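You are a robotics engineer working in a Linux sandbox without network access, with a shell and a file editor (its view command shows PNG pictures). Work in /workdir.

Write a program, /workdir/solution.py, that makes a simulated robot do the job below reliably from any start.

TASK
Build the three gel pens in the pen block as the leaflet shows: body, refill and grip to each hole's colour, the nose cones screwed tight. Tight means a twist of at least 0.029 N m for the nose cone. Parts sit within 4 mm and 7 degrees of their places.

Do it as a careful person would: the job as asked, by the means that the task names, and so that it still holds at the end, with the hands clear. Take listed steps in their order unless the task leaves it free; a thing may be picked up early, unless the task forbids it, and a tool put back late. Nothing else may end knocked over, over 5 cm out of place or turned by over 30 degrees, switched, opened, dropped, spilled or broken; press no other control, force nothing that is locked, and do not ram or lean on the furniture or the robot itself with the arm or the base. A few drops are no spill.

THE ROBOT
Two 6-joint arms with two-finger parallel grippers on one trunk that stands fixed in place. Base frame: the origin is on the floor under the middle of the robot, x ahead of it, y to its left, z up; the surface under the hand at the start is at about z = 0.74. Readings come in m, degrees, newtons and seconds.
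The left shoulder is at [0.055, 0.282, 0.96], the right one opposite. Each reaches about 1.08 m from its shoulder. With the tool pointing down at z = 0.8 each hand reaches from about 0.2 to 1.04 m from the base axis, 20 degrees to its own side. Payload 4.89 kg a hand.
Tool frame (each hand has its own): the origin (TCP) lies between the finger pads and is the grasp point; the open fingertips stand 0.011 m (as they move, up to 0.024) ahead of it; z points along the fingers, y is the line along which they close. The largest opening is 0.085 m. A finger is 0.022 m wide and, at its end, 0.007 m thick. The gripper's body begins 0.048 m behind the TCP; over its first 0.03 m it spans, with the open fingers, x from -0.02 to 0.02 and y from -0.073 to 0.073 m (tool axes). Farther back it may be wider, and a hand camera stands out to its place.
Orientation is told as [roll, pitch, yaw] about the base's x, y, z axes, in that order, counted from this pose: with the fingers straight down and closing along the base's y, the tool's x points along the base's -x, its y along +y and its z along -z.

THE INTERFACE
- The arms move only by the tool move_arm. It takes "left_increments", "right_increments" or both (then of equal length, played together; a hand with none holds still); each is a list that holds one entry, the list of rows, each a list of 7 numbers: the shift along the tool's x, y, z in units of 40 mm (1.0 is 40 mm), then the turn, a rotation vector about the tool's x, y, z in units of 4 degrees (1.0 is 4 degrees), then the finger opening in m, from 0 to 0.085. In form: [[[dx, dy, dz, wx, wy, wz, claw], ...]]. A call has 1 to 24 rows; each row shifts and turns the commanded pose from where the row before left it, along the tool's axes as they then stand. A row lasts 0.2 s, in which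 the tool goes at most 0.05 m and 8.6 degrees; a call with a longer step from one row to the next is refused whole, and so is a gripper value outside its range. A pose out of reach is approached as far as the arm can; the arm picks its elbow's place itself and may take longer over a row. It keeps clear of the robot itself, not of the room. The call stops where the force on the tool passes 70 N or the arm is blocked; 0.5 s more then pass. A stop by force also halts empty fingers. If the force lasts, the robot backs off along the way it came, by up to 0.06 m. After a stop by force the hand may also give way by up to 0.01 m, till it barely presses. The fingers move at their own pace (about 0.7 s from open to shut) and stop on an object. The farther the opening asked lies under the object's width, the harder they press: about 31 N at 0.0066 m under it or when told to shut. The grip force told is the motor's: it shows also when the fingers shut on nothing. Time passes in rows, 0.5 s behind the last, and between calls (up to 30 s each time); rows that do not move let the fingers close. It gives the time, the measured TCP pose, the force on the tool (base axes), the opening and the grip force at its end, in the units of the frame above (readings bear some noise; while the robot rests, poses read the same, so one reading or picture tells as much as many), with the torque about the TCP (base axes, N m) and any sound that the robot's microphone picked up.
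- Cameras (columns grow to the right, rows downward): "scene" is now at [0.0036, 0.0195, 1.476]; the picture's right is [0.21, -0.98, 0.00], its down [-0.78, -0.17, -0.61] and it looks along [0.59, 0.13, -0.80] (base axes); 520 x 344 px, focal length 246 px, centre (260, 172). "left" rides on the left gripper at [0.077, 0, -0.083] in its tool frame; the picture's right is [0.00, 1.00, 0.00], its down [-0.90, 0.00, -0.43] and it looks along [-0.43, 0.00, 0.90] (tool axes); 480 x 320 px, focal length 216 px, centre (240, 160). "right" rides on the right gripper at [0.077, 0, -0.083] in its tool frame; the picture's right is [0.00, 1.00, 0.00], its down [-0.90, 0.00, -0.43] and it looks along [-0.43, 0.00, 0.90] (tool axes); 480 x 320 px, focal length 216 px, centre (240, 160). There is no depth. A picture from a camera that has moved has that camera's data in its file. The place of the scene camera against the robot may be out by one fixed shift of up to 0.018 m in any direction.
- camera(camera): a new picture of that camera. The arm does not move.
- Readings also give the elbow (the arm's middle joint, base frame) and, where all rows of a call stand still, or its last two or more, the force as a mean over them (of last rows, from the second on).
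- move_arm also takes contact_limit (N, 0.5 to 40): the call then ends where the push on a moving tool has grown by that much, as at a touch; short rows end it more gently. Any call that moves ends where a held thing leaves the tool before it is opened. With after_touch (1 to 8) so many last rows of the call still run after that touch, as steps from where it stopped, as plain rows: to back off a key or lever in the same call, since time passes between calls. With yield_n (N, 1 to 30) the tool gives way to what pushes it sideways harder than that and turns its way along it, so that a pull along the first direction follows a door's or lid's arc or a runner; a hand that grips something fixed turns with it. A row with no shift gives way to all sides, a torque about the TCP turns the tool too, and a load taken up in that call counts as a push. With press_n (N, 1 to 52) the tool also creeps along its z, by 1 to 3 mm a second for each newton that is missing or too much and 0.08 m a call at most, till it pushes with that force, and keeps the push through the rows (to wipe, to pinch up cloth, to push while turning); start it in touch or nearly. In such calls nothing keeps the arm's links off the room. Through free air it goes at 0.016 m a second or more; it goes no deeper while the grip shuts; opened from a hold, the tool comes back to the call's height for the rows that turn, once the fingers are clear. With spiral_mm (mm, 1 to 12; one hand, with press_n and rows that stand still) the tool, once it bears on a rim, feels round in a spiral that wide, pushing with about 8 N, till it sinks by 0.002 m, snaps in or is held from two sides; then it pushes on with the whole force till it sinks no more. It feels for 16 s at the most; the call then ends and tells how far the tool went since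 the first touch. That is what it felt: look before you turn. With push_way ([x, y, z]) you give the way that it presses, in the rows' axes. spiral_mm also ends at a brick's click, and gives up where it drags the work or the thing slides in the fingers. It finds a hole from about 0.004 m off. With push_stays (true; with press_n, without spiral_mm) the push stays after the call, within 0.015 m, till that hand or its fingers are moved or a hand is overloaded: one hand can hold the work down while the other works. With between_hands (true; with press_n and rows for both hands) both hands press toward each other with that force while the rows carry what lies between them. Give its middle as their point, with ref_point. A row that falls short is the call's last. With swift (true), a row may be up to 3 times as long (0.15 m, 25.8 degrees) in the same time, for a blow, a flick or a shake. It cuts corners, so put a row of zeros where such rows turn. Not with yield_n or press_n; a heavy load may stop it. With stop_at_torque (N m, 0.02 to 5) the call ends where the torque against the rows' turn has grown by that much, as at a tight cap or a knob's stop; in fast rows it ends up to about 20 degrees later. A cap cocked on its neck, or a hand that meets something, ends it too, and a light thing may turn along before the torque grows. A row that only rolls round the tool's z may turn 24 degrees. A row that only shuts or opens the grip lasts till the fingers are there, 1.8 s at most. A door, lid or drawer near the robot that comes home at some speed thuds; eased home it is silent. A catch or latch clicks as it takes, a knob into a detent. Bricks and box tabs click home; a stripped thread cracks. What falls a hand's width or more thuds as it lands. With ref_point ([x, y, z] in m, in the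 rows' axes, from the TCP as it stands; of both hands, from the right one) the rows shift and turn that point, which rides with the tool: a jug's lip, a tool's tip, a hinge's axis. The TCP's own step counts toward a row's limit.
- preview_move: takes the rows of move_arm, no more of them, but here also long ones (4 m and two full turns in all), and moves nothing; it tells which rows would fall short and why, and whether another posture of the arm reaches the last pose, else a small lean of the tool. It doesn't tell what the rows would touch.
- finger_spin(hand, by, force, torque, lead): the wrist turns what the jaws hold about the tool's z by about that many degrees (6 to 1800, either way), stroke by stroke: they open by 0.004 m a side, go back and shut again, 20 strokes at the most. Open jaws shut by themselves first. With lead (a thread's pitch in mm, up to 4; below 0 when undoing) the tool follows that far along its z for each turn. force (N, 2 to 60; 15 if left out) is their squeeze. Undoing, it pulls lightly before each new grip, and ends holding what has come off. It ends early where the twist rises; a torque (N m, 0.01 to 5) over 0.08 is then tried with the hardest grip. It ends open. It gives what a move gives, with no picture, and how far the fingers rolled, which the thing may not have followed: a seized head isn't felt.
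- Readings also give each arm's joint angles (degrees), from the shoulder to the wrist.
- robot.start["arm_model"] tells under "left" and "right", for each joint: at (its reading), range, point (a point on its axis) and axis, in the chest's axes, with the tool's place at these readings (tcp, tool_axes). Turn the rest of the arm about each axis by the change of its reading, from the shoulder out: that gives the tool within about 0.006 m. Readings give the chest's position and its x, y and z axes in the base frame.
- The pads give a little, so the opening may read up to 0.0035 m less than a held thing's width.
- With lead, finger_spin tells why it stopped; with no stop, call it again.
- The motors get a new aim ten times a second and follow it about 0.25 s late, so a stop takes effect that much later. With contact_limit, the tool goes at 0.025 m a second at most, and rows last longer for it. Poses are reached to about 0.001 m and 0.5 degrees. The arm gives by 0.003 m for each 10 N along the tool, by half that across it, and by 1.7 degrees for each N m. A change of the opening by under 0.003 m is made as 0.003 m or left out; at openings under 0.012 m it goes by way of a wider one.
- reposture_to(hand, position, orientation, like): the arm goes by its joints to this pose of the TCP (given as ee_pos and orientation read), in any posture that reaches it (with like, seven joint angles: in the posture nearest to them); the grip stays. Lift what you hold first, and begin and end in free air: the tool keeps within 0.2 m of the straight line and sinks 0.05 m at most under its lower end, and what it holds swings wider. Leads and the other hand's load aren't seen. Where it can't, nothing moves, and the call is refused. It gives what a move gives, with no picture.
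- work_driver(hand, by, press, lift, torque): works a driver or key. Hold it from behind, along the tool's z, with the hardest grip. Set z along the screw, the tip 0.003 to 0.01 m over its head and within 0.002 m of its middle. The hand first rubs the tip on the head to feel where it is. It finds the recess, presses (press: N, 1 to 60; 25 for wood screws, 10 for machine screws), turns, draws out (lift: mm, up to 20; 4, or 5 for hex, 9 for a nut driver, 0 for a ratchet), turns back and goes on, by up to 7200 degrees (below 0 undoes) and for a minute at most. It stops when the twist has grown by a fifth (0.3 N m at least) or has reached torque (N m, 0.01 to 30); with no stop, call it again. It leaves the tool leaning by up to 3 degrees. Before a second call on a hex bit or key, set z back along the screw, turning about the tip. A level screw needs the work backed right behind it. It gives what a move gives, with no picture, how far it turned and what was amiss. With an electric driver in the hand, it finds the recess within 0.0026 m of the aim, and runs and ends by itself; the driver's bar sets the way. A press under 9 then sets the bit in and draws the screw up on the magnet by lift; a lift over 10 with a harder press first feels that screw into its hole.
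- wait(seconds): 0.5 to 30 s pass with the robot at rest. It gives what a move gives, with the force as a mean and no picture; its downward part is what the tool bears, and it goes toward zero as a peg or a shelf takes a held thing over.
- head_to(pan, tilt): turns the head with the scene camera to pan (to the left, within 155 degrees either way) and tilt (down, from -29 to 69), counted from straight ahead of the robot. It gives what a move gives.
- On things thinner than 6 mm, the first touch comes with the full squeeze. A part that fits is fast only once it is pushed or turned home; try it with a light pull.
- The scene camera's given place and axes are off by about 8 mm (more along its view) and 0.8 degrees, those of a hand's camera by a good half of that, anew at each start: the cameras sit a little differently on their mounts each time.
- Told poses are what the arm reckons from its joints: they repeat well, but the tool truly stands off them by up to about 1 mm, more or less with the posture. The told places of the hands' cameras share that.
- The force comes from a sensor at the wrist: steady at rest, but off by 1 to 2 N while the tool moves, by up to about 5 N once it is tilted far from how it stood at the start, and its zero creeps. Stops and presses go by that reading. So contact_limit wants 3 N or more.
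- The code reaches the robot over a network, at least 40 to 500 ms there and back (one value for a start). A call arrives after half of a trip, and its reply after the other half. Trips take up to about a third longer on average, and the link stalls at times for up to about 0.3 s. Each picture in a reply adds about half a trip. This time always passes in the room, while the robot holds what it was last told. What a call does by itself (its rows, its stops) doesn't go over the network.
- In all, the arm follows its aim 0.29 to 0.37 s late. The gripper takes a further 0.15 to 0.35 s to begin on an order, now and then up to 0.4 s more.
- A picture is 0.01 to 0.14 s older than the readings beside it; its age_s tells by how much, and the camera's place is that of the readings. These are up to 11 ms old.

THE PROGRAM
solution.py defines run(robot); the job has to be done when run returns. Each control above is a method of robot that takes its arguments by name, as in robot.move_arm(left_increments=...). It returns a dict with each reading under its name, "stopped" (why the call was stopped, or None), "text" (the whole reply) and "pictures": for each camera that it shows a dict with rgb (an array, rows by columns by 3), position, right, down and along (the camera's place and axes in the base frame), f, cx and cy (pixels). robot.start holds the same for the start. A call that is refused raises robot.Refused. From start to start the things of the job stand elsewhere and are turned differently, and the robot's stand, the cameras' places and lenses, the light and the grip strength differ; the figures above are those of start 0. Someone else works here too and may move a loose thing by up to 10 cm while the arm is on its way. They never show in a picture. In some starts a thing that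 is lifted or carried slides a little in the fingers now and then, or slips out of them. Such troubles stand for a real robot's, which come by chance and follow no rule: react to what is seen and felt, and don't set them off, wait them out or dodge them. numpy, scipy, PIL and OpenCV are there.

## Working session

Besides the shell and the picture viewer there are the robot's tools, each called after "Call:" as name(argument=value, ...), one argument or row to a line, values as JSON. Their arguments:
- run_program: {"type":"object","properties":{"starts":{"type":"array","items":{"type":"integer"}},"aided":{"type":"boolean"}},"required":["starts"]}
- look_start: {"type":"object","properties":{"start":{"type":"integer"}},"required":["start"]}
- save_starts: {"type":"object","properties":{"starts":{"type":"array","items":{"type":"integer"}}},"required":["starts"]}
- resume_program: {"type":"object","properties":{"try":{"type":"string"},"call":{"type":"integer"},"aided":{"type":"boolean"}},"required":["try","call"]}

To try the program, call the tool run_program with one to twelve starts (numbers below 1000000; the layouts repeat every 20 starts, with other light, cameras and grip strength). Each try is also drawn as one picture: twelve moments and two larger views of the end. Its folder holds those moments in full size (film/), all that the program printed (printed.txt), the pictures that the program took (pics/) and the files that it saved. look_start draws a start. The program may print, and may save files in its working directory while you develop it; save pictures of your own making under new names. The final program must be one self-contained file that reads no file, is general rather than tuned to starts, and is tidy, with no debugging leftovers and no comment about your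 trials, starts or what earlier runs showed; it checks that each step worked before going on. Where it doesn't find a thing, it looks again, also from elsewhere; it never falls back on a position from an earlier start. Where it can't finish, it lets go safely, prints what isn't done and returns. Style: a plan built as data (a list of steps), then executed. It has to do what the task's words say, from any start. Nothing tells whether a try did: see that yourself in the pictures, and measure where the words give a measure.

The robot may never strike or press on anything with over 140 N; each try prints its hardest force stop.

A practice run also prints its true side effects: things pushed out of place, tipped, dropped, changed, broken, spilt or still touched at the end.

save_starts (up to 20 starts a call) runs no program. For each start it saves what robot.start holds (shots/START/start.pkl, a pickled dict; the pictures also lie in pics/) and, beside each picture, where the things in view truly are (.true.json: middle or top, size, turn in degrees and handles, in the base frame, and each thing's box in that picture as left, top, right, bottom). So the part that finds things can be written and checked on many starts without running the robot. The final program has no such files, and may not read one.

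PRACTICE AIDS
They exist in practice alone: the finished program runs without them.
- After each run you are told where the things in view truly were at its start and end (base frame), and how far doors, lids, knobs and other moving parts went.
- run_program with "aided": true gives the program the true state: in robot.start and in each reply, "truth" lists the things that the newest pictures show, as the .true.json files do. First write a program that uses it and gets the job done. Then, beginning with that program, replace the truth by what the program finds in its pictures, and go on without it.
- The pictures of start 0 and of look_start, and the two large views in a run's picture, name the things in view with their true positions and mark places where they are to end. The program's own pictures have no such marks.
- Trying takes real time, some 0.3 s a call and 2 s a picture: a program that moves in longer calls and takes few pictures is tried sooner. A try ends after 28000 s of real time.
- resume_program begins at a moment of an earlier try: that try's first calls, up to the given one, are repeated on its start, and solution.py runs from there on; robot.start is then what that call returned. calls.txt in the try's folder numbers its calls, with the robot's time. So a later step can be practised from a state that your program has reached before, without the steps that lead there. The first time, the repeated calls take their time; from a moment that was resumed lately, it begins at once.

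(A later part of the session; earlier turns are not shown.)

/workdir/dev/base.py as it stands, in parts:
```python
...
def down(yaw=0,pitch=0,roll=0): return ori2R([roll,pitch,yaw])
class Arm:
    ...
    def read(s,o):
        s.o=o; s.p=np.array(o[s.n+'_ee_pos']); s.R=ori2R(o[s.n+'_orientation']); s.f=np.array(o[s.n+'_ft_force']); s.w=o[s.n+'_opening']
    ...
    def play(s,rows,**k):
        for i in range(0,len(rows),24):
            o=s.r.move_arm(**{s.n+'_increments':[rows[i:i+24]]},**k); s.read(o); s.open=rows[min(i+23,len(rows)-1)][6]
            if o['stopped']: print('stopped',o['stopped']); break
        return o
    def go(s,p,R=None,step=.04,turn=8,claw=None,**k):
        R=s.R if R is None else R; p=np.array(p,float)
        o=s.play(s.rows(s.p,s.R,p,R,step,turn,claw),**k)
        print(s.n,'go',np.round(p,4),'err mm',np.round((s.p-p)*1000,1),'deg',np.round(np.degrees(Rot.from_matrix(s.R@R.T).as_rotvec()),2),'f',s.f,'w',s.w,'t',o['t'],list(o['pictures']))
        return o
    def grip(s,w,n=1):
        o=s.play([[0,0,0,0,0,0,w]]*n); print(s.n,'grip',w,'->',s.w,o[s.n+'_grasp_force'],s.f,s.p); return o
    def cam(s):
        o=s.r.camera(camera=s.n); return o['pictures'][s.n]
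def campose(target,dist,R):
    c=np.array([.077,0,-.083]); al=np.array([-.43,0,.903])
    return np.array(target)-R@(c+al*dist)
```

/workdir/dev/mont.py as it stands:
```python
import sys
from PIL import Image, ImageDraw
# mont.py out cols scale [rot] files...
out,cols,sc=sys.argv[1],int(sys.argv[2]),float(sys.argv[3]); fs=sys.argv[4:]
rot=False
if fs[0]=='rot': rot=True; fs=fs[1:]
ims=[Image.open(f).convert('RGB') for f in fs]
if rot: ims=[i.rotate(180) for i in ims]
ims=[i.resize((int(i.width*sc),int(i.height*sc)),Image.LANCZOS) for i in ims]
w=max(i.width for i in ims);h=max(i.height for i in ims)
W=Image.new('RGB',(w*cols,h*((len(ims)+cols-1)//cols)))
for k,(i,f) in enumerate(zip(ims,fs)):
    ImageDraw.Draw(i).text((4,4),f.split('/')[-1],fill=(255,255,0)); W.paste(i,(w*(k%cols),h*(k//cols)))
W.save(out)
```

View /workdir/view/a.png

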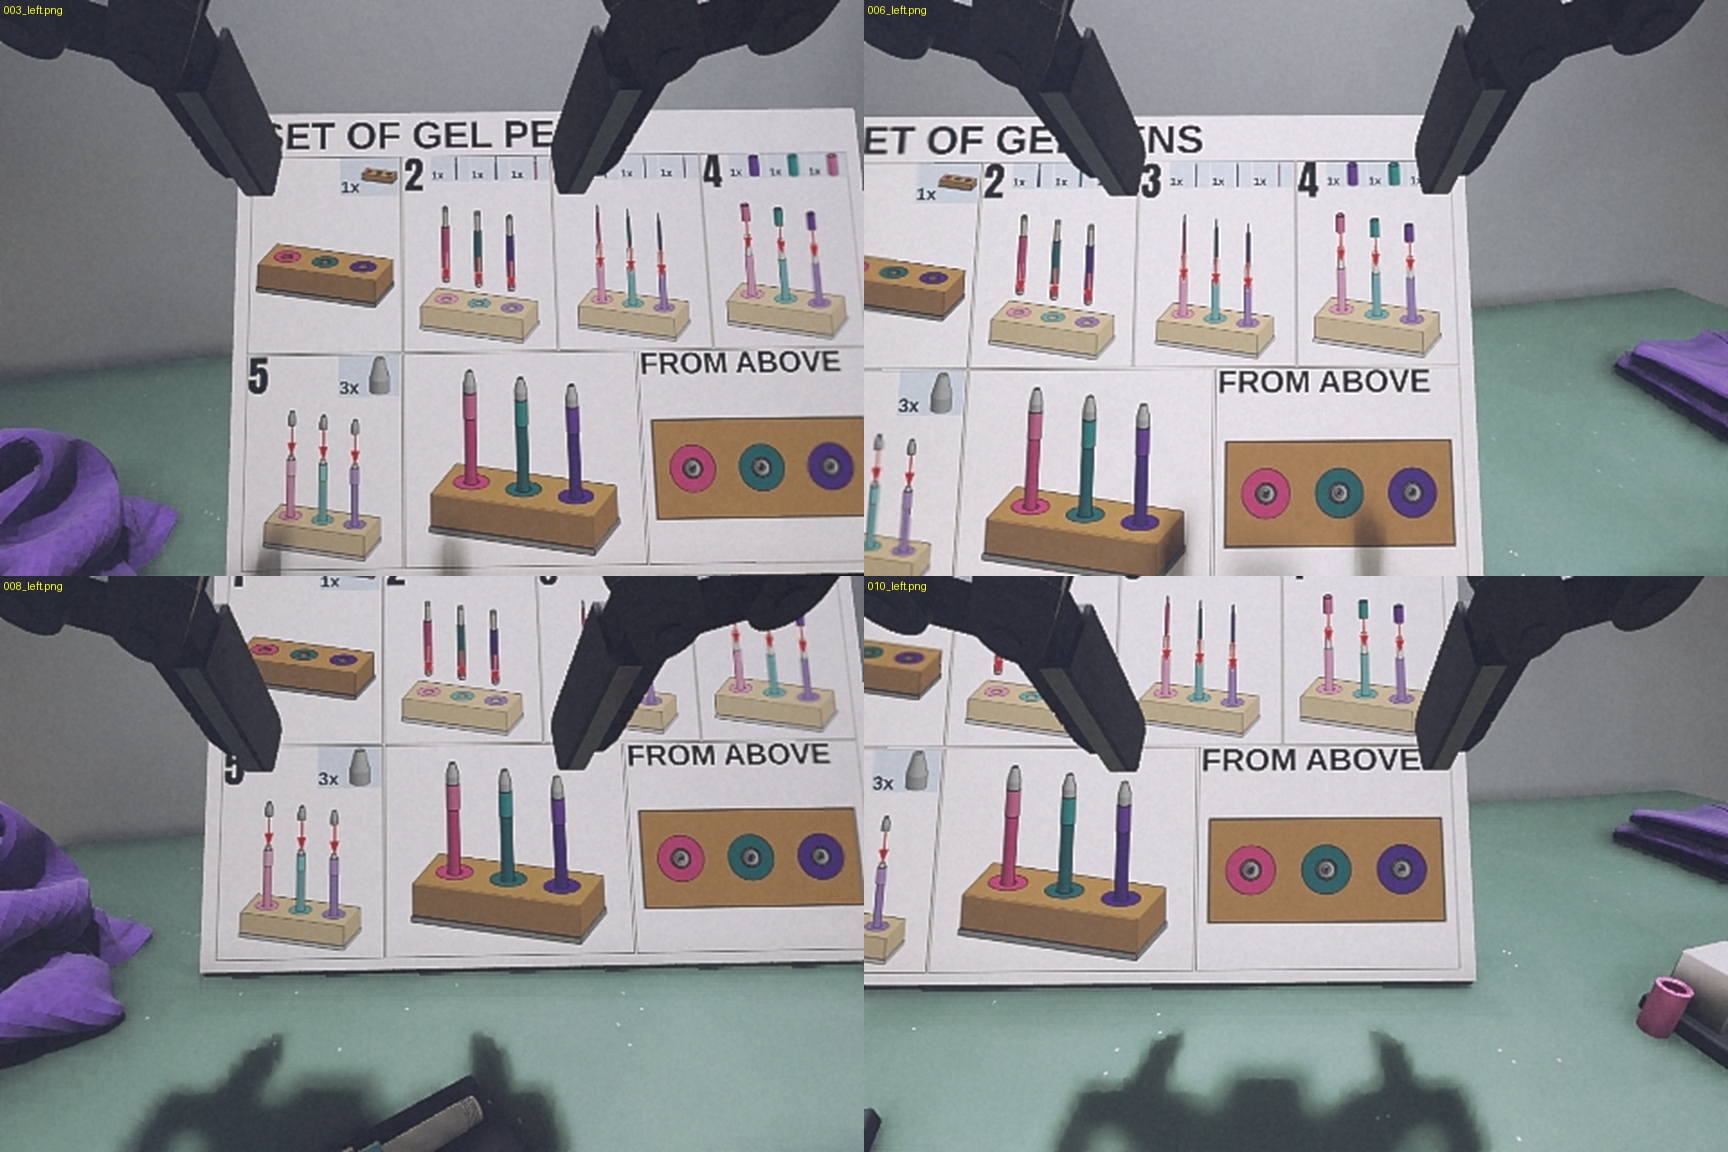

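View /workdir/view/b.png

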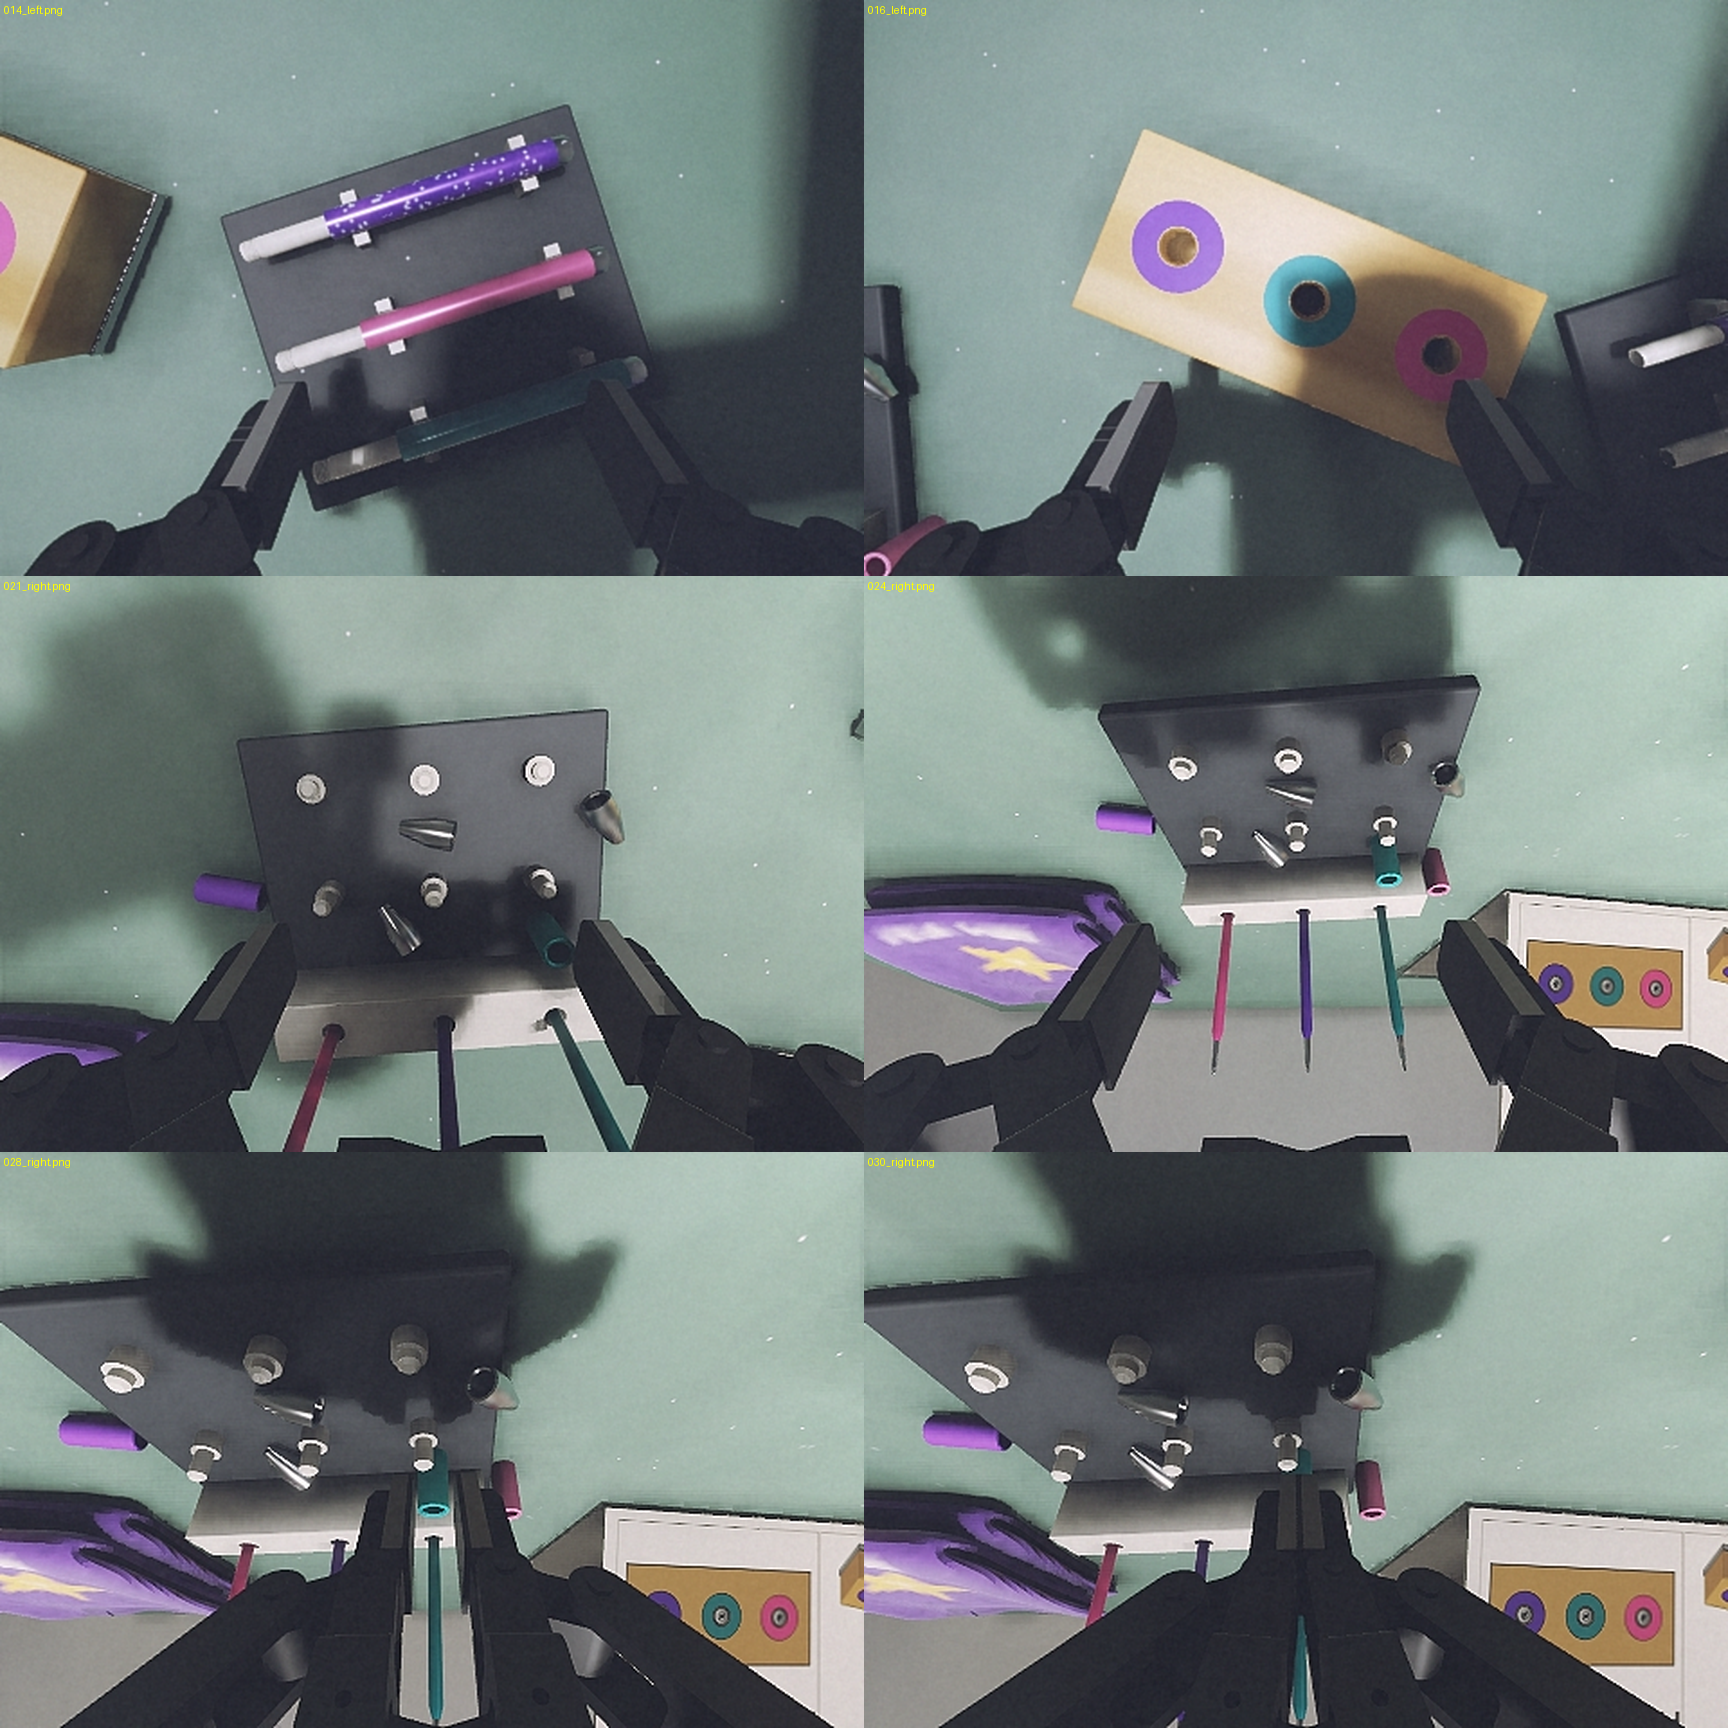

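```bash
cd /workdir; cat >> dev/base.py <<'EOF'
def tr(o,name): return [t for t in o.get('truth',[]) if t['name']==name]
def show(o,*names):
    for n in names:
        for t in tr(o,n): print('   truth',n,t['centre'],t['yaw'],t['tilt'],t['foot_top_z'])
def look_at(target,cam,R):
    pass
def gop(A,P,g,R,**k):
    return A.go(np.array(P)-R@np.array(g),R,**k)
EOF
cat > dev/e2.py <<'EOF'
def run(robot):
    t0=time.time()
    L=Arm(robot,'left'); Rr=Arm(robot,'right')
    up=np.array([0,0,1.])
    # finger tip offsets by touch
    Rr.go([.40,-.2,.80],down())
    for w in (0.0,0.013,0.025,0.04):
        Rr.grip(w); Rr.go([.40,-.2,.772],down()); o=Rr.go([.40,-.2,.755],down(),step=.001,contact_limit=3); print(o['text'].split('\n')[0],o['stopped']); o=robot.wait(seconds=.5); print(o['right_ee_pos'],o['right_ft_force']); Rr.read(o); Rr.go([.40,-.2,.78],down())
    Rr.grip(.085)
    blk=np.array([.489,.162,.782]); u=np.array([np.cos(np.radians(-112)),np.sin(np.radians(-112)),0])
    hole=blk+.055*u
    R=down(80,-30); Rr.go([.42,-.05,.93],down(40)); Rr.go(campose(hole+[0,0,.04],.19,R),R)
    c=np.array([.494,.366,.766]); a=np.array([.309,-.951,0]); g=[0,0,.0165]
    R=down(-72,45); L.go([.48,.33,.95],down(-72),claw=.03)
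    P=c+a*.005
    gop(L,P+.06*up,g,R); L.cam(); gop(L,P,g,R,step=.01); L.cam(); L.grip(0.0); L.cam()
    gop(L,P+.15*up,g,R,step=.02)
    R=down(0,-45)
    gop(L,hole+up*.12,g,down(-36,0)); gop(L,hole+up*(.071+.01),g,R); gop(L,hole+up*(.071+.005),g,R); L.cam(); o=robot.camera(camera='right'); show(o,'gel pen body')
    for z in np.arange(0,-.05,-.005):
        o=gop(L,hole+up*(.071+z),g,R,step=.002,contact_limit=8); 
        if o['stopped']: break
    print(o['text'])
    o=robot.camera(camera='right'); show(o,'gel pen body','pen block')
    print('real',time.time()-t0)
EOF
cat dev/base.py dev/e2.py > solution.py
```

```text
(no output)
```

Call:
run_program(
  starts=[0],
  aided=true,
)

```text
start 0: the program ran to its end; ended at 54 s after 39 calls; force stops 0; side effects: gel body purple is still touched; picture: runs/003_start0/film.png
truly, at the start (base frame, m): pen block middle [0.489, 0.162, 0.761], turned -112.0 degrees; gel pen body middle [0.537, 0.38, 0.766], turned -162.0 degrees; gel refill middle [0.608, -0.149, 0.808], turned 94.0 degrees; pen grip middle [0.603, -0.022, 0.754], turned 124.0 degrees; gel pen body middle [0.58, 0.393, 0.766], turned -162.0 degrees; gel refill middle [0.601, -0.059, 0.808], turned 94.0 degrees; pen grip middle [0.574, -0.059, 0.764], turned 90.0 degrees; gel pen body middle [0.494, 0.366, 0.766], turned -162.0 degrees; gel refill middle [0.605, -0.104, 0.808], turned 94.0 degrees; pen grip middle [0.559, -0.199, 0.746], turned -11.0 degrees; nose cone middle [0.526, -0.037, 0.755], turned 128.0 degrees; nose cone middle [0.53, -0.111, 0.755], turned -178.0 degrees; nose cone middle [0.573, -0.124, 0.755], turned -53.0 degrees; pen rest middle [0.536, 0.38, 0.752], turned -72.0 degrees; gel pen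 leaflet middle [0.78, 0.237, 0.873], turned -101.0 degrees; pen parts board middle [0.555, -0.108, 0.76], turned -86.0 degrees
truly, at the end (base frame, m): pen block middle [0.489, 0.162, 0.761], turned -112.0 degrees; gel pen body middle [0.537, 0.38, 0.766], turned -162.0 degrees; gel refill middle [0.608, -0.149, 0.808], turned 94.0 degrees; pen grip middle [0.603, -0.022, 0.754], turned 124.0 degrees; gel pen body middle [0.58, 0.394, 0.766], turned -162.0 degrees; gel refill middle [0.601, -0.059, 0.808], turned 94.0 degrees; pen grip middle [0.574, -0.059, 0.764], turned 90.0 degrees; gel pen body middle [0.467, 0.116, 0.86], turned -1.0 degrees; gel refill middle [0.605, -0.104, 0.808], turned 94.0 degrees; nose cone middle [0.526, -0.037, 0.755], turned 128.0 degrees; nose cone middle [0.53, -0.111, 0.755], turned -178.0 degrees; nose cone middle [0.573, -0.124, 0.755], turned -53.0 degrees; pen parts board middle [0.555, -0.108, 0.76], turned -86.0 degrees; pen rest middle [0.537, 0.38, 0.752], turned -72.0 degrees; gel pen leaflet middle [0.78, 0.237, 0.873], turned -101.0 degrees
.3] deg [ 0.1   0.03 -0.5 ] f [ 0.9  1.1 -1.4] w 0.03 t 41.1 []
left go [0.4992 0.3501 0.7777] err mm [-0.4  0.9 -0.1] deg [0.17 0.13 0.47] f [ 1.1  1.6 -1.7] w 0.03 t 43.2 []
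left grip 0.0 -> 0.0111 31.3 [ 1.1  1.3 -1.3] [0.4986 0.3509 0.7776]
left go [0.4992 0.3501 0.9277] err mm [-0.4  0.5  0.1] deg [-0.12 -0.26 -0.21] f [ 0.6  1.4 -2.4] w 0.0111 t 47.3 []
left go [0.4684 0.111  0.9185] err mm [ 0.5  0.8 -0.6] deg [-0.21  0.4   0.  ] f [ 1.2  3.6 -2.6] w 0.0111 t 49.7 []
left go [0.4567 0.111  0.8747] err mm [ 0.5  2.1 12.5] deg [-4.35  1.57 -0.88] f [ 6.9 19.5 31. ] w 0.0111 t 52.0 []
left go [0.4567 0.111  0.8697] err mm [-1.4  4.9  7. ] deg [-1.63 -0.02 -0.43] f [ 0.4 26.2 45.4] w 0.0111 t 53.0 []
   truth gel pen body [0.537, 0.38, 0.766] -162.0 90 [0.76, 0.772]
   truth gel pen body [0.58, 0.394, 0.766] -162.0 90 [0.76, 0.772]
   truth gel pen body [0.467, 0.115, 0.861] -1.0 2 [0.794, 0.927]
stopped stopped in row 3 (left hand): the force on the tool changed by as much as was asked (hand on the other arm); the commanded pose now lies on the row's line, as far along as the tool got
left go [0.4567 0.111  0.8647] err mm [-1.9  5.  10.3] deg [-1.34 -0.31 -0.45] f [ 3.  -1.   0.7] w 0.0111 t 54.3 []
t: 54.3
left_ee_pos: [0.4548, 0.116, 0.875]
left_orientation: [-1.9, -45.3, 0.9]
left_ft_force: [3.0, -1.0, 0.7]
left_moment: [0.06, 0.37, 0.08]
left_opening: 0.0111
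left_grasp_force: 31.1
left_joint angles: [32.2, 21.9, 0.0, 141.3, 204.4, 111.1, 24.3]
left_elbow: [0.1901, 0.3302, 1.354]
right_ee_pos: [0.4594, 0.0547, 0.8808]
right_orientation: [-4.5, -31.1, 85.3]
right_ft_force: [0.0, -0.1, -1.2]
right_moment: [0.08, -0.02, -0.03]
right_opening: 0.0851
right_grasp_force: 0.0
right_joint angles: [28.4, 21.4, 0.0, 119.9, 163.4, 67.1, -51.1]
right_elbow: [0.1928, -0.3397, 1.356]
left joints allow a turn about the tool's z of: [200.0, -150.0]
chest position: [0.0003, -0.0004, 0.9601]
chest axes: [[1.0, -0.0002, -0.0002], [0.0002, 1.0, 0.0003], [0.0002, -0.0003, 1.0]]
head pan, tilt: [12.3, 52.7]
stopped in row 3 (left hand): the force on the tool changed by as much as was asked (hand on the other arm); the commanded pose now lies on the row's line, as far along as the tool got
   truth gel pen body [0.537, 0.38, 0.766] -162.0 90 [0.76, 0.772]
   truth gel pen body [0.58, 0.394, 0.766] -162.0 90 [0.76, 0.772]
   truth gel pen body [0.467, 0.116, 0.859] -1.0 1 [0.793, 0.926]
   truth pen block [0.489, 0.162, 0.761] -112.0 0 [0.74, 0.782]
real 30.854578733444214
```

```bash
cd /workdir; D=$(ls -d runs/* | tail -1); echo $D; cut -c1-220 $D/printed.txt | head -60; ls $D/pics/*.png
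```

```text
runs/003_start0
right go [ 0.4 -0.2  0.8] err mm [-0.4  0.1  0.3] deg [ 0.1  0.1 -0. ] f [0.2 0.3 0.1] w 0.0851 t 2.4 []
right grip 0.0 -> 0.0 24.9 [0.2 0.5 0.2] [ 0.3995 -0.1999  0.8002]
right go [ 0.4   -0.2    0.772] err mm [0.6 0.4 0.2] deg [ 0.1  0.1 -0. ] f [ 0.5 -0.1  0.2] w 0.0 t 5.3 []
stopped stopped in row 10 (right hand): the force on the tool changed by as much as was asked; the commanded pose now lies on the row's line, as far along as the tool got
right go [ 0.4   -0.2    0.755] err mm [0.7 0.2 9.2] deg [ 0.1  0.1 -0. ] f [0.3 0.5 0.9] w 0.0 t 7.9 []
t: 7.9 stopped in row 10 (right hand): the force on the tool changed by as much as was asked; the commanded pose now lies on the row's line, as far along as the tool got
[0.4006, -0.1998, 0.7642] [0.2, 0.3, 0.2]
right go [ 0.4  -0.2   0.78] err mm [-0.4  0.3  0.4] deg [-0.3 -0.2 -0. ] f [-0.2  0.4 -0.2] w 0.0 t 9.9 []
right grip 0.013 -> 0.0129 0.0 [ 0.   0.4 -0.8] [ 0.3997 -0.1997  0.7805]
right go [ 0.4   -0.2    0.772] err mm [-0.2  0.3 -0.7] deg [ 0.2 -0.1  0. ] f [0.2 0.4 0.5] w 0.0129 t 12.2 []
stopped stopped in row 9 (right hand): the force on the tool changed by as much as was asked; the commanded pose now lies on the row's line, as far along as the tool got
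right go [ 0.4   -0.2    0.755] err mm [ 0.  -0.6  9.6] deg [ 0.2 -0.1  0. ] f [0.  0.2 0.6] w 0.0129 t 14.7 []
t: 14.7 stopped in row 9 (right hand): the force on the tool changed by as much as was asked; the commanded pose now lies on the row's line, as far along as the tool got
[0.4, -0.2006, 0.7646] [-0.1, 0.2, 0.4]
right go [ 0.4  -0.2   0.78] err mm [-0.4  0.3 -0.3] deg [-0.4  0.3  0. ] f [ 0.1  0.  -0.5] w 0.0129 t 16.7 []
right grip 0.025 -> 0.0248 0.1 [ 0.1  0.2 -0.6] [ 0.3997 -0.1997  0.7798]
right go [ 0.4   -0.2    0.772] err mm [0.2 0.3 0.3] deg [ 0.2 -0.1  0. ] f [-0.1  0.2  0.2] w 0.0248 t 19.0 []
stopped stopped in row 10 (right hand): the force on the tool changed by as much as was asked; the commanded pose now lies on the row's line, as far along as the tool got
right go [ 0.4   -0.2    0.755] err mm [0.3 0.3 9.2] deg [ 0.2 -0.1  0.1] f [0.2 0.4 0.7] w 0.0248 t 21.6 []
t: 21.6 stopped in row 10 (right hand): the force on the tool changed by as much as was asked; the commanded pose now lies on the row's line, as far along as the tool got
[0.4003, -0.1997, 0.7643] [-0.1, 0.5, 0.3]
right go [ 0.4  -0.2   0.78] err mm [ 0.2  0.5 -0.6] deg [ 0.2 -0.1  0.1] f [ 0.3  0.3 -0.5] w 0.0248 t 23.7 []
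right grip 0.04 -> 0.04 0.1 [ 0.1  0.5 -0.3] [ 0.4003 -0.1994  0.7795]
right go [ 0.4   -0.2    0.772] err mm [-0.6 -0.7  0.3] deg [ 0.1  0.4 -0.4] f [ 0.2  0.5 -0.2] w 0.04 t 26.0 []
stopped stopped in row 12 (right hand): the force on the tool changed by as much as was asked; the commanded pose now lies on the row's line, as far along as the tool got
right go [ 0.4   -0.2    0.755] err mm [-0.5 -0.7  7.8] deg [ 0.1  0.1 -0.1] f [-0.1  0.5  0.5] w 0.04 t 28.9 []
t: 28.9 stopped in row 12 (right hand): the force on the tool changed by as much as was asked; the commanded pose now lies on the row's line, as far along as the tool got
[0.3994, -0.2007, 0.7629] [0.2, 0.6, 0.2]
right go [ 0.4  -0.2   0.78] err mm [ 0.2  0.3 -0.4] deg [ 0.2  0.1 -0.1] f [ 0.2  0.  -0.4] w 0.04 t 30.9 []
right grip 0.085 -> 0.0851 0.3 [ 0.2 -0.2 -0.5] [ 0.4002 -0.1998  0.7796]
right go [ 0.42 -0.05  0.93] err mm [-1.  -0.2 -0.3] deg [-0.22 -0.05  0.  ] f [ 0.4  0.1 -0.2] w 0.0851 t 34.5 []
right go [0.46   0.0634 0.8964] err mm [0.  0.2 1.4] deg [ 0.07 -0.19 -0.1 ] f [-0.3  0.1 -0.5] w 0.0851 t 36.6 []
left go [0.48 0.33 0.95] err mm [ 0.1 -0.1  0.3] deg [-0.1  -0.03  0.2 ] f [0.1 0.1 0.2] w 0.03 t 39.2 []
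left go [0.4992 0.3501 0.8377] err mm [ 0.4 -0.7 -0.3] deg [ 0.1   0.03 -0.5 ] f [ 0.9  1.1 -1.4] w 0.03 t 41.1 []
left go [0.4992 0.3501 0.7777] err mm [-0.4  0.9 -0.1] deg [0.17 0.13 0.47] f [ 1.1  1.6 -1.7] w 0.03 t 43.2 []
left grip 0.0 -> 0.0111 31.3 [ 1.1  1.3 -1.3] [0.4986 0.3509 0.7776]
left go [0.4992 0.3501 0.9277] err mm [-0.4  0.5  0.1] deg [-0.12 -0.26 -0.21] f [ 0.6  1.4 -2.4] w 0.0111 t 47.3 []
left go [0.4684 0.111  0.9185] err mm [ 0.5  0.8 -0.6] deg [-0.21  0.4   0.  ] f [ 1.2  3.6 -2.6] w 0.0111 t 49.7 []
left go [0.4567 0.111  0.8747] err mm [ 0.5  2.1 12.5] deg [-4.35  1.57 -0.88] f [ 6.9 19.5 31. ] w 0.0111 t 52.0 []
left go [0.4567 0.111  0.8697] err mm [-1.4  4.9  7. ] deg [-1.63 -0.02 -0.43] f [ 0.4 26.2 45.4] w 0.0111 t 53.0 []
   truth gel pen body [0.537, 0.38, 0.766] -162.0 90 [0.76, 0.772]
   truth gel pen body [0.58, 0.394, 0.766] -162.0 90 [0.76, 0.772]
   truth gel pen body [0.467, 0.115, 0.861] -1.0 2 [0.794, 0.927]
stopped stopped in row 3 (left hand): the force on the tool changed by as much as was asked (hand on the other arm); the commanded pose now lies on the row's line, as far along as the tool got
left go [0.4567 0.111  0.8647] err mm [-1.9  5.  10.3] deg [-1.34 -0.31 -0.45] f [ 3.  -1.   0.7] w 0.0111 t 54.3 []
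t: 54.3
left_ee_pos: [0.4548, 0.116, 0.875]
left_orientation: [-1.9, -45.3, 0.9]
left_ft_force: [3.0, -1.0, 0.7]
left_moment: [0.06, 0.37, 0.08]
left_opening: 0.0111
left_grasp_force: 31.1
left_joint angles: [32.2, 21.9, 0.0, 141.3, 204.4, 111.1, 24.3]
left_elbow: [0.1901, 0.3302, 1.354]
right_ee_pos: [0.4594, 0.0547, 0.8808]
right_orientation: [-4.5, -31.1, 85.3]
right_ft_force: [0.0, -0.1, -1.2]
right_moment: [0.08, -0.02, -0.03]
right_opening: 0.0851
right_grasp_force: 0.0
runs/003_start0/pics/000_left.png
runs/003_start0/pics/000_right.png
runs/003_start0/pics/000_scene.png
runs/003_start0/pics/034_left.png
runs/003_start0/pics/036_left.png
runs/003_start0/pics/038_left.png
runs/003_start0/pics/045_left.png
runs/003_start0/pics/046_right.png
runs/003_start0/pics/048_right.png
```

```bash
cd /workdir; P=runs/003_start0/pics; python3 dev/mont.py view/a.png 2 1.5 $P/034_left.png $P/038_left.png $P/045_left.png $P/046_right.png runs/003_start0/film/11*.png runs/003_start0/film/09*.png
```

```text
(no output)
```

View /workdir/view/a.png

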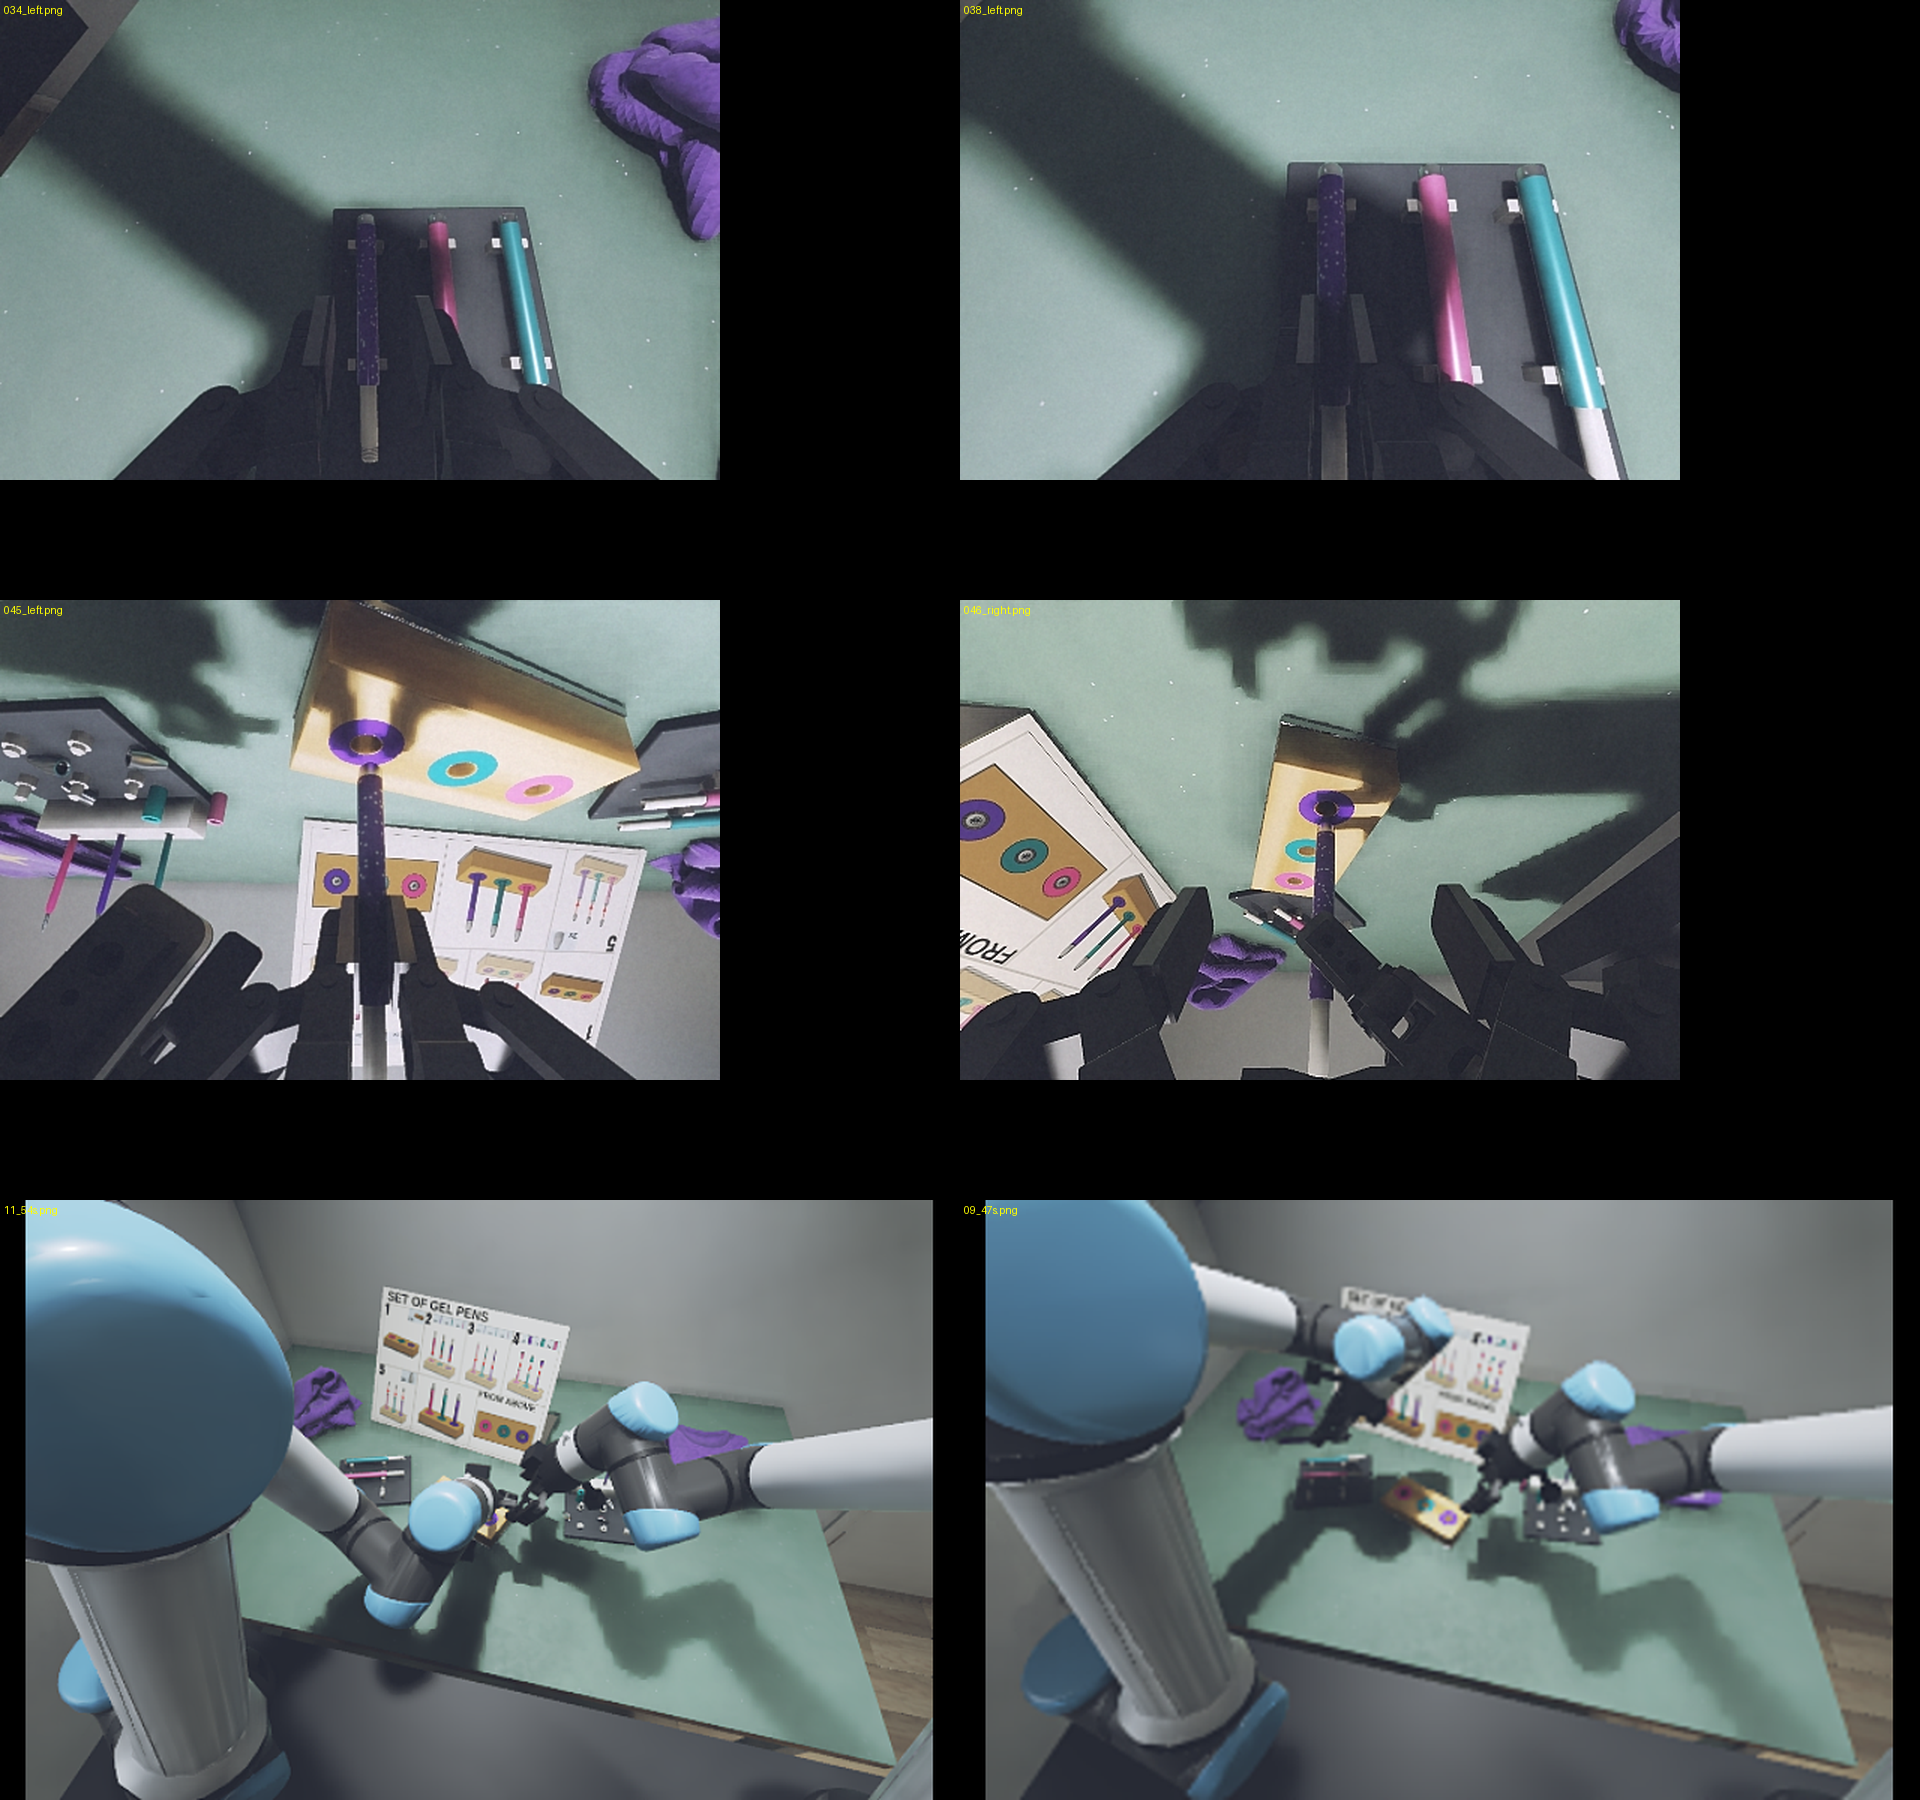

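```bash
cd /workdir; cat > dev/e3.py <<'EOF'
def run(robot):
    t0=time.time()
    L=Arm(robot,'left'); Rr=Arm(robot,'right')
    up=np.array([0,0,1.])
    Rr.go([.40,-.2,.90],down())
    def rel(A,d,n=1,**k):
        p=A.p.copy(); R=A.R.copy(); o=A.play([[*(np.array(d)/40/n),0,0,0,A.open]]*n,**k); print('rel',d,'->',np.round(R.T@(A.p-p)*1000,1),A.p,o[A.n+'_orientation'],o['t']); return o
    for d in [(0,0,0),(0,0,0),(.2,0,0),(.2,0,0),(.2,0,0),(.2,0,0),(-.2,0,0),(-.2,0,0),(-.2,0,0),(-.2,0,0),(0,.5,0),(0,.5,0),(0,-.5,0),(0,-.5,0),(0,0,1),(0,0,1),(0,0,-1),(0,0,-1),(0,0,10),(0,0,-10),(0,0,10),(0,0,-10),(0,0,0)]: rel(Rr,d)
    o=robot.wait(seconds=1); print(o['right_ee_pos'])
    for i in range(4): Rr.go([.40,-.2,.88],down())
    blk=np.array([.489,.162,.782]); u=np.array([np.cos(np.radians(-112)),np.sin(np.radians(-112)),0])
    hole=blk+.055*u
    R=down(90,-30); Rr.go([.42,-.15,.93],down(40)); Rr.go(campose(hole+[0,0,.04],.26,R),R)
    c=np.array([.494,.366,.766]); a=np.array([.309,-.951,0]); g=[0,0,.0165]
    R=down(-72,45); L.go([.48,.33,.95],down(-72),claw=.03)
    P=c+a*.005
    gop(L,P+.06*up,g,R); gop(L,P,g,R,step=.01); L.grip(0.0);
    gop(L,P+.15*up,g,R,step=.02)
    R=down(-20,-45)
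    gop(L,hole+up*.12,g,down(-36,0)); gop(L,hole+up*(.071+.01),g,R); gop(L,hole+up*(.071+.005),g,R); L.cam(); o=robot.camera(camera='right'); show(o,'gel pen body')
    for z in np.arange(0,-.05,-.005):
        o=gop(L,hole+up*(.071+z),g,R,step=.002,contact_limit=8); 
        if o['stopped']: break
    o=robot.camera(camera='right'); show(o,'gel pen body','pen block')
    print('real',time.time()-t0)
EOF
cat dev/base.py dev/e3.py > solution.py
```

```text
(no output)
```

Call:
run_program(
  starts=[0],
  aided=true,
)

```text
start 0: the program ran to its end; ended at 61 s after 50 calls; force stops 0; side effects: gel body purple is still touched; picture: runs/004_start0/film.png
truly, at the start (base frame, m): pen block middle [0.489, 0.162, 0.761], turned -112.0 degrees; gel pen body middle [0.537, 0.38, 0.766], turned -162.0 degrees; gel refill middle [0.608, -0.149, 0.808], turned 94.0 degrees; pen grip middle [0.603, -0.022, 0.754], turned 124.0 degrees; gel pen body middle [0.58, 0.393, 0.766], turned -162.0 degrees; gel refill middle [0.601, -0.059, 0.808], turned 94.0 degrees; pen grip middle [0.574, -0.059, 0.764], turned 90.0 degrees; gel pen body middle [0.494, 0.366, 0.766], turned -162.0 degrees; gel refill middle [0.605, -0.104, 0.808], turned 94.0 degrees; pen grip middle [0.559, -0.199, 0.746], turned -11.0 degrees; nose cone middle [0.526, -0.037, 0.755], turned 128.0 degrees; nose cone middle [0.53, -0.111, 0.755], turned -178.0 degrees; nose cone middle [0.573, -0.124, 0.755], turned -53.0 degrees; pen rest middle [0.536, 0.38, 0.752], turned -72.0 degrees; gel pen leaflet middle [0.78, 0.237, 0.873], turned -101.0 degrees; pen parts board middle [0.555, -0.108, 0.76], turned -86.0 degrees
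truly, at the end (base frame, m): pen block middle [0.489, 0.162, 0.761], turned -112.0 degrees; gel pen body middle [0.537, 0.38, 0.766], turned -162.0 degrees; gel refill middle [0.608, -0.149, 0.808], turned 94.0 degrees; pen grip middle [0.603, -0.022, 0.754], turned 124.0 degrees; gel pen body middle [0.58, 0.393, 0.766], turned -162.0 degrees; gel refill middle [0.601, -0.059, 0.808], turned 94.0 degrees; pen grip middle [0.574, -0.059, 0.764], turned 90.0 degrees; gel pen body middle [0.469, 0.111, 0.818], turned -22.0 degrees; gel refill middle [0.605, -0.104, 0.808], turned 94.0 degrees; pen grip middle [0.559, -0.199, 0.746], turned -11.0 degrees; nose cone middle [0.526, -0.037, 0.755], turned 128.0 degrees; nose cone middle [0.53, -0.111, 0.755], turned -178.0 degrees; nose cone middle [0.573, -0.124, 0.755], turned -53.0 degrees; pen parts board middle [0.555, -0.108, 0.76], turned -86.0 degrees; pen rest middle [0.536, 0.38, 0.752], turned -72.0 degrees; gel pen leaflet middle [0.78, 0.237, 0.873], turned -101.0 degrees
-0.15] f [-0.3  0.1 -1. ] w 0.0851 t 33.8 []
left go [0.48 0.33 0.95] err mm [-0.5  0.   0.3] deg [-0.03  0.1   0.  ] f [-0.2 -0.1  0.2] w 0.0296 t 36.4 []
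left go [0.4992 0.3501 0.8377] err mm [ 1.4 -0.8 -0.5] deg [-0.03 -0.23  0.09] f [ 0.9  1.1 -1.3] w 0.0296 t 38.5 []
left go [0.4992 0.3501 0.7777] err mm [-0.7  0.6 -0.2] deg [-0.18  0.24 -0.22] f [ 1.2  1.2 -1.4] w 0.0296 t 40.5 []
left grip 0.0 -> 0.0111 30.6 [ 1.2  1.3 -1.5] [0.4985 0.3507 0.7774]
left go [0.4992 0.3501 0.9277] err mm [-0.7 -0.2 -0.4] deg [0.19 0.06 0.1 ] f [ 0.8  1.2 -2.7] w 0.0111 t 44.4 []
left go [0.4684 0.111  0.9185] err mm [-0.2  0.2  0.5] deg [ 0.02 -0.14  0.1 ] f [ 0.2  0.1 -0.8] w 0.0111 t 46.7 []
left go [0.4574 0.115  0.8747] err mm [0.2 0.  0.2] deg [-0.1   0.14 -0.24] f [ 2.7 -1.2  1.7] w 0.0111 t 48.7 []
left go [0.4574 0.115  0.8697] err mm [ 0.3 -0.3 -0.2] deg [-0.03  0.12  0.33] f [ 2.6 -1.2  1.3] w 0.0111 t 49.7 []
   truth gel pen body [0.537, 0.38, 0.766] -162.0 90 [0.76, 0.772]
   truth gel pen body [0.58, 0.393, 0.766] -162.0 90 [0.76, 0.772]
   truth gel pen body [0.469, 0.111, 0.853] -21.0 0 [0.787, 0.919]
left go [0.4574 0.115  0.8647] err mm [ 0.1 -0.3  0.2] deg [-0.01 -0.42 -0.26] f [ 1.9 -1.2  1.8] w 0.0111 t 51.2 []
left go [0.4574 0.115  0.8597] err mm [-0.2  0.3 -0.6] deg [0.07 0.19 0.2 ] f [ 1.8 -1.1  1.4] w 0.0111 t 52.6 []
left go [0.4574 0.115  0.8547] err mm [-0.2 -0.2  0.3] deg [0.2  0.35 0.17] f [1.5 0.3 1.1] w 0.0111 t 53.9 []
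left go [0.4574 0.115  0.8497] err mm [-0.2  0.8  0.3] deg [-0.13  0.05 -0.44] f [-0.6 -0.1  2. ] w 0.0111 t 55.3 []
left go [0.4574 0.115  0.8447] err mm [-0.5  0.3 -0.1] deg [-0.03 -0.09  0.1 ] f [-1.7  1.4  3.1] w 0.0111 t 56.6 []
left go [0.4574 0.115  0.8397] err mm [-0.2  0.3 -0.5] deg [ 0.2  -0.07  0.11] f [-1.1  0.7  2.7] w 0.0111 t 58.0 []
left go [0.4574 0.115  0.8347] err mm [0.4 0.  0.6] deg [-0.03  0.12  0.13] f [-0.5  1.   2.5] w 0.0111 t 59.4 []
stopped stopped in row 3 (left hand): the force on the tool changed by as much as was asked; the commanded pose now lies on the row's line, as far along as the tool got
left go [0.4574 0.115  0.8297] err mm [0.2 0.  4.8] deg [-0.1   0.14  0.06] f [-0.2  1.3  2.7] w 0.0111 t 60.7 []
   truth gel pen body [0.537, 0.38, 0.766] -162.0 90 [0.76, 0.772]
   truth gel pen body [0.58, 0.393, 0.766] -162.0 90 [0.76, 0.772]
   truth gel pen body [0.469, 0.111, 0.818] -22.0 0 [0.752, 0.885]
   truth pen block [0.489, 0.162, 0.761] -112.0 0 [0.74, 0.782]
real 40.40006756782532
```

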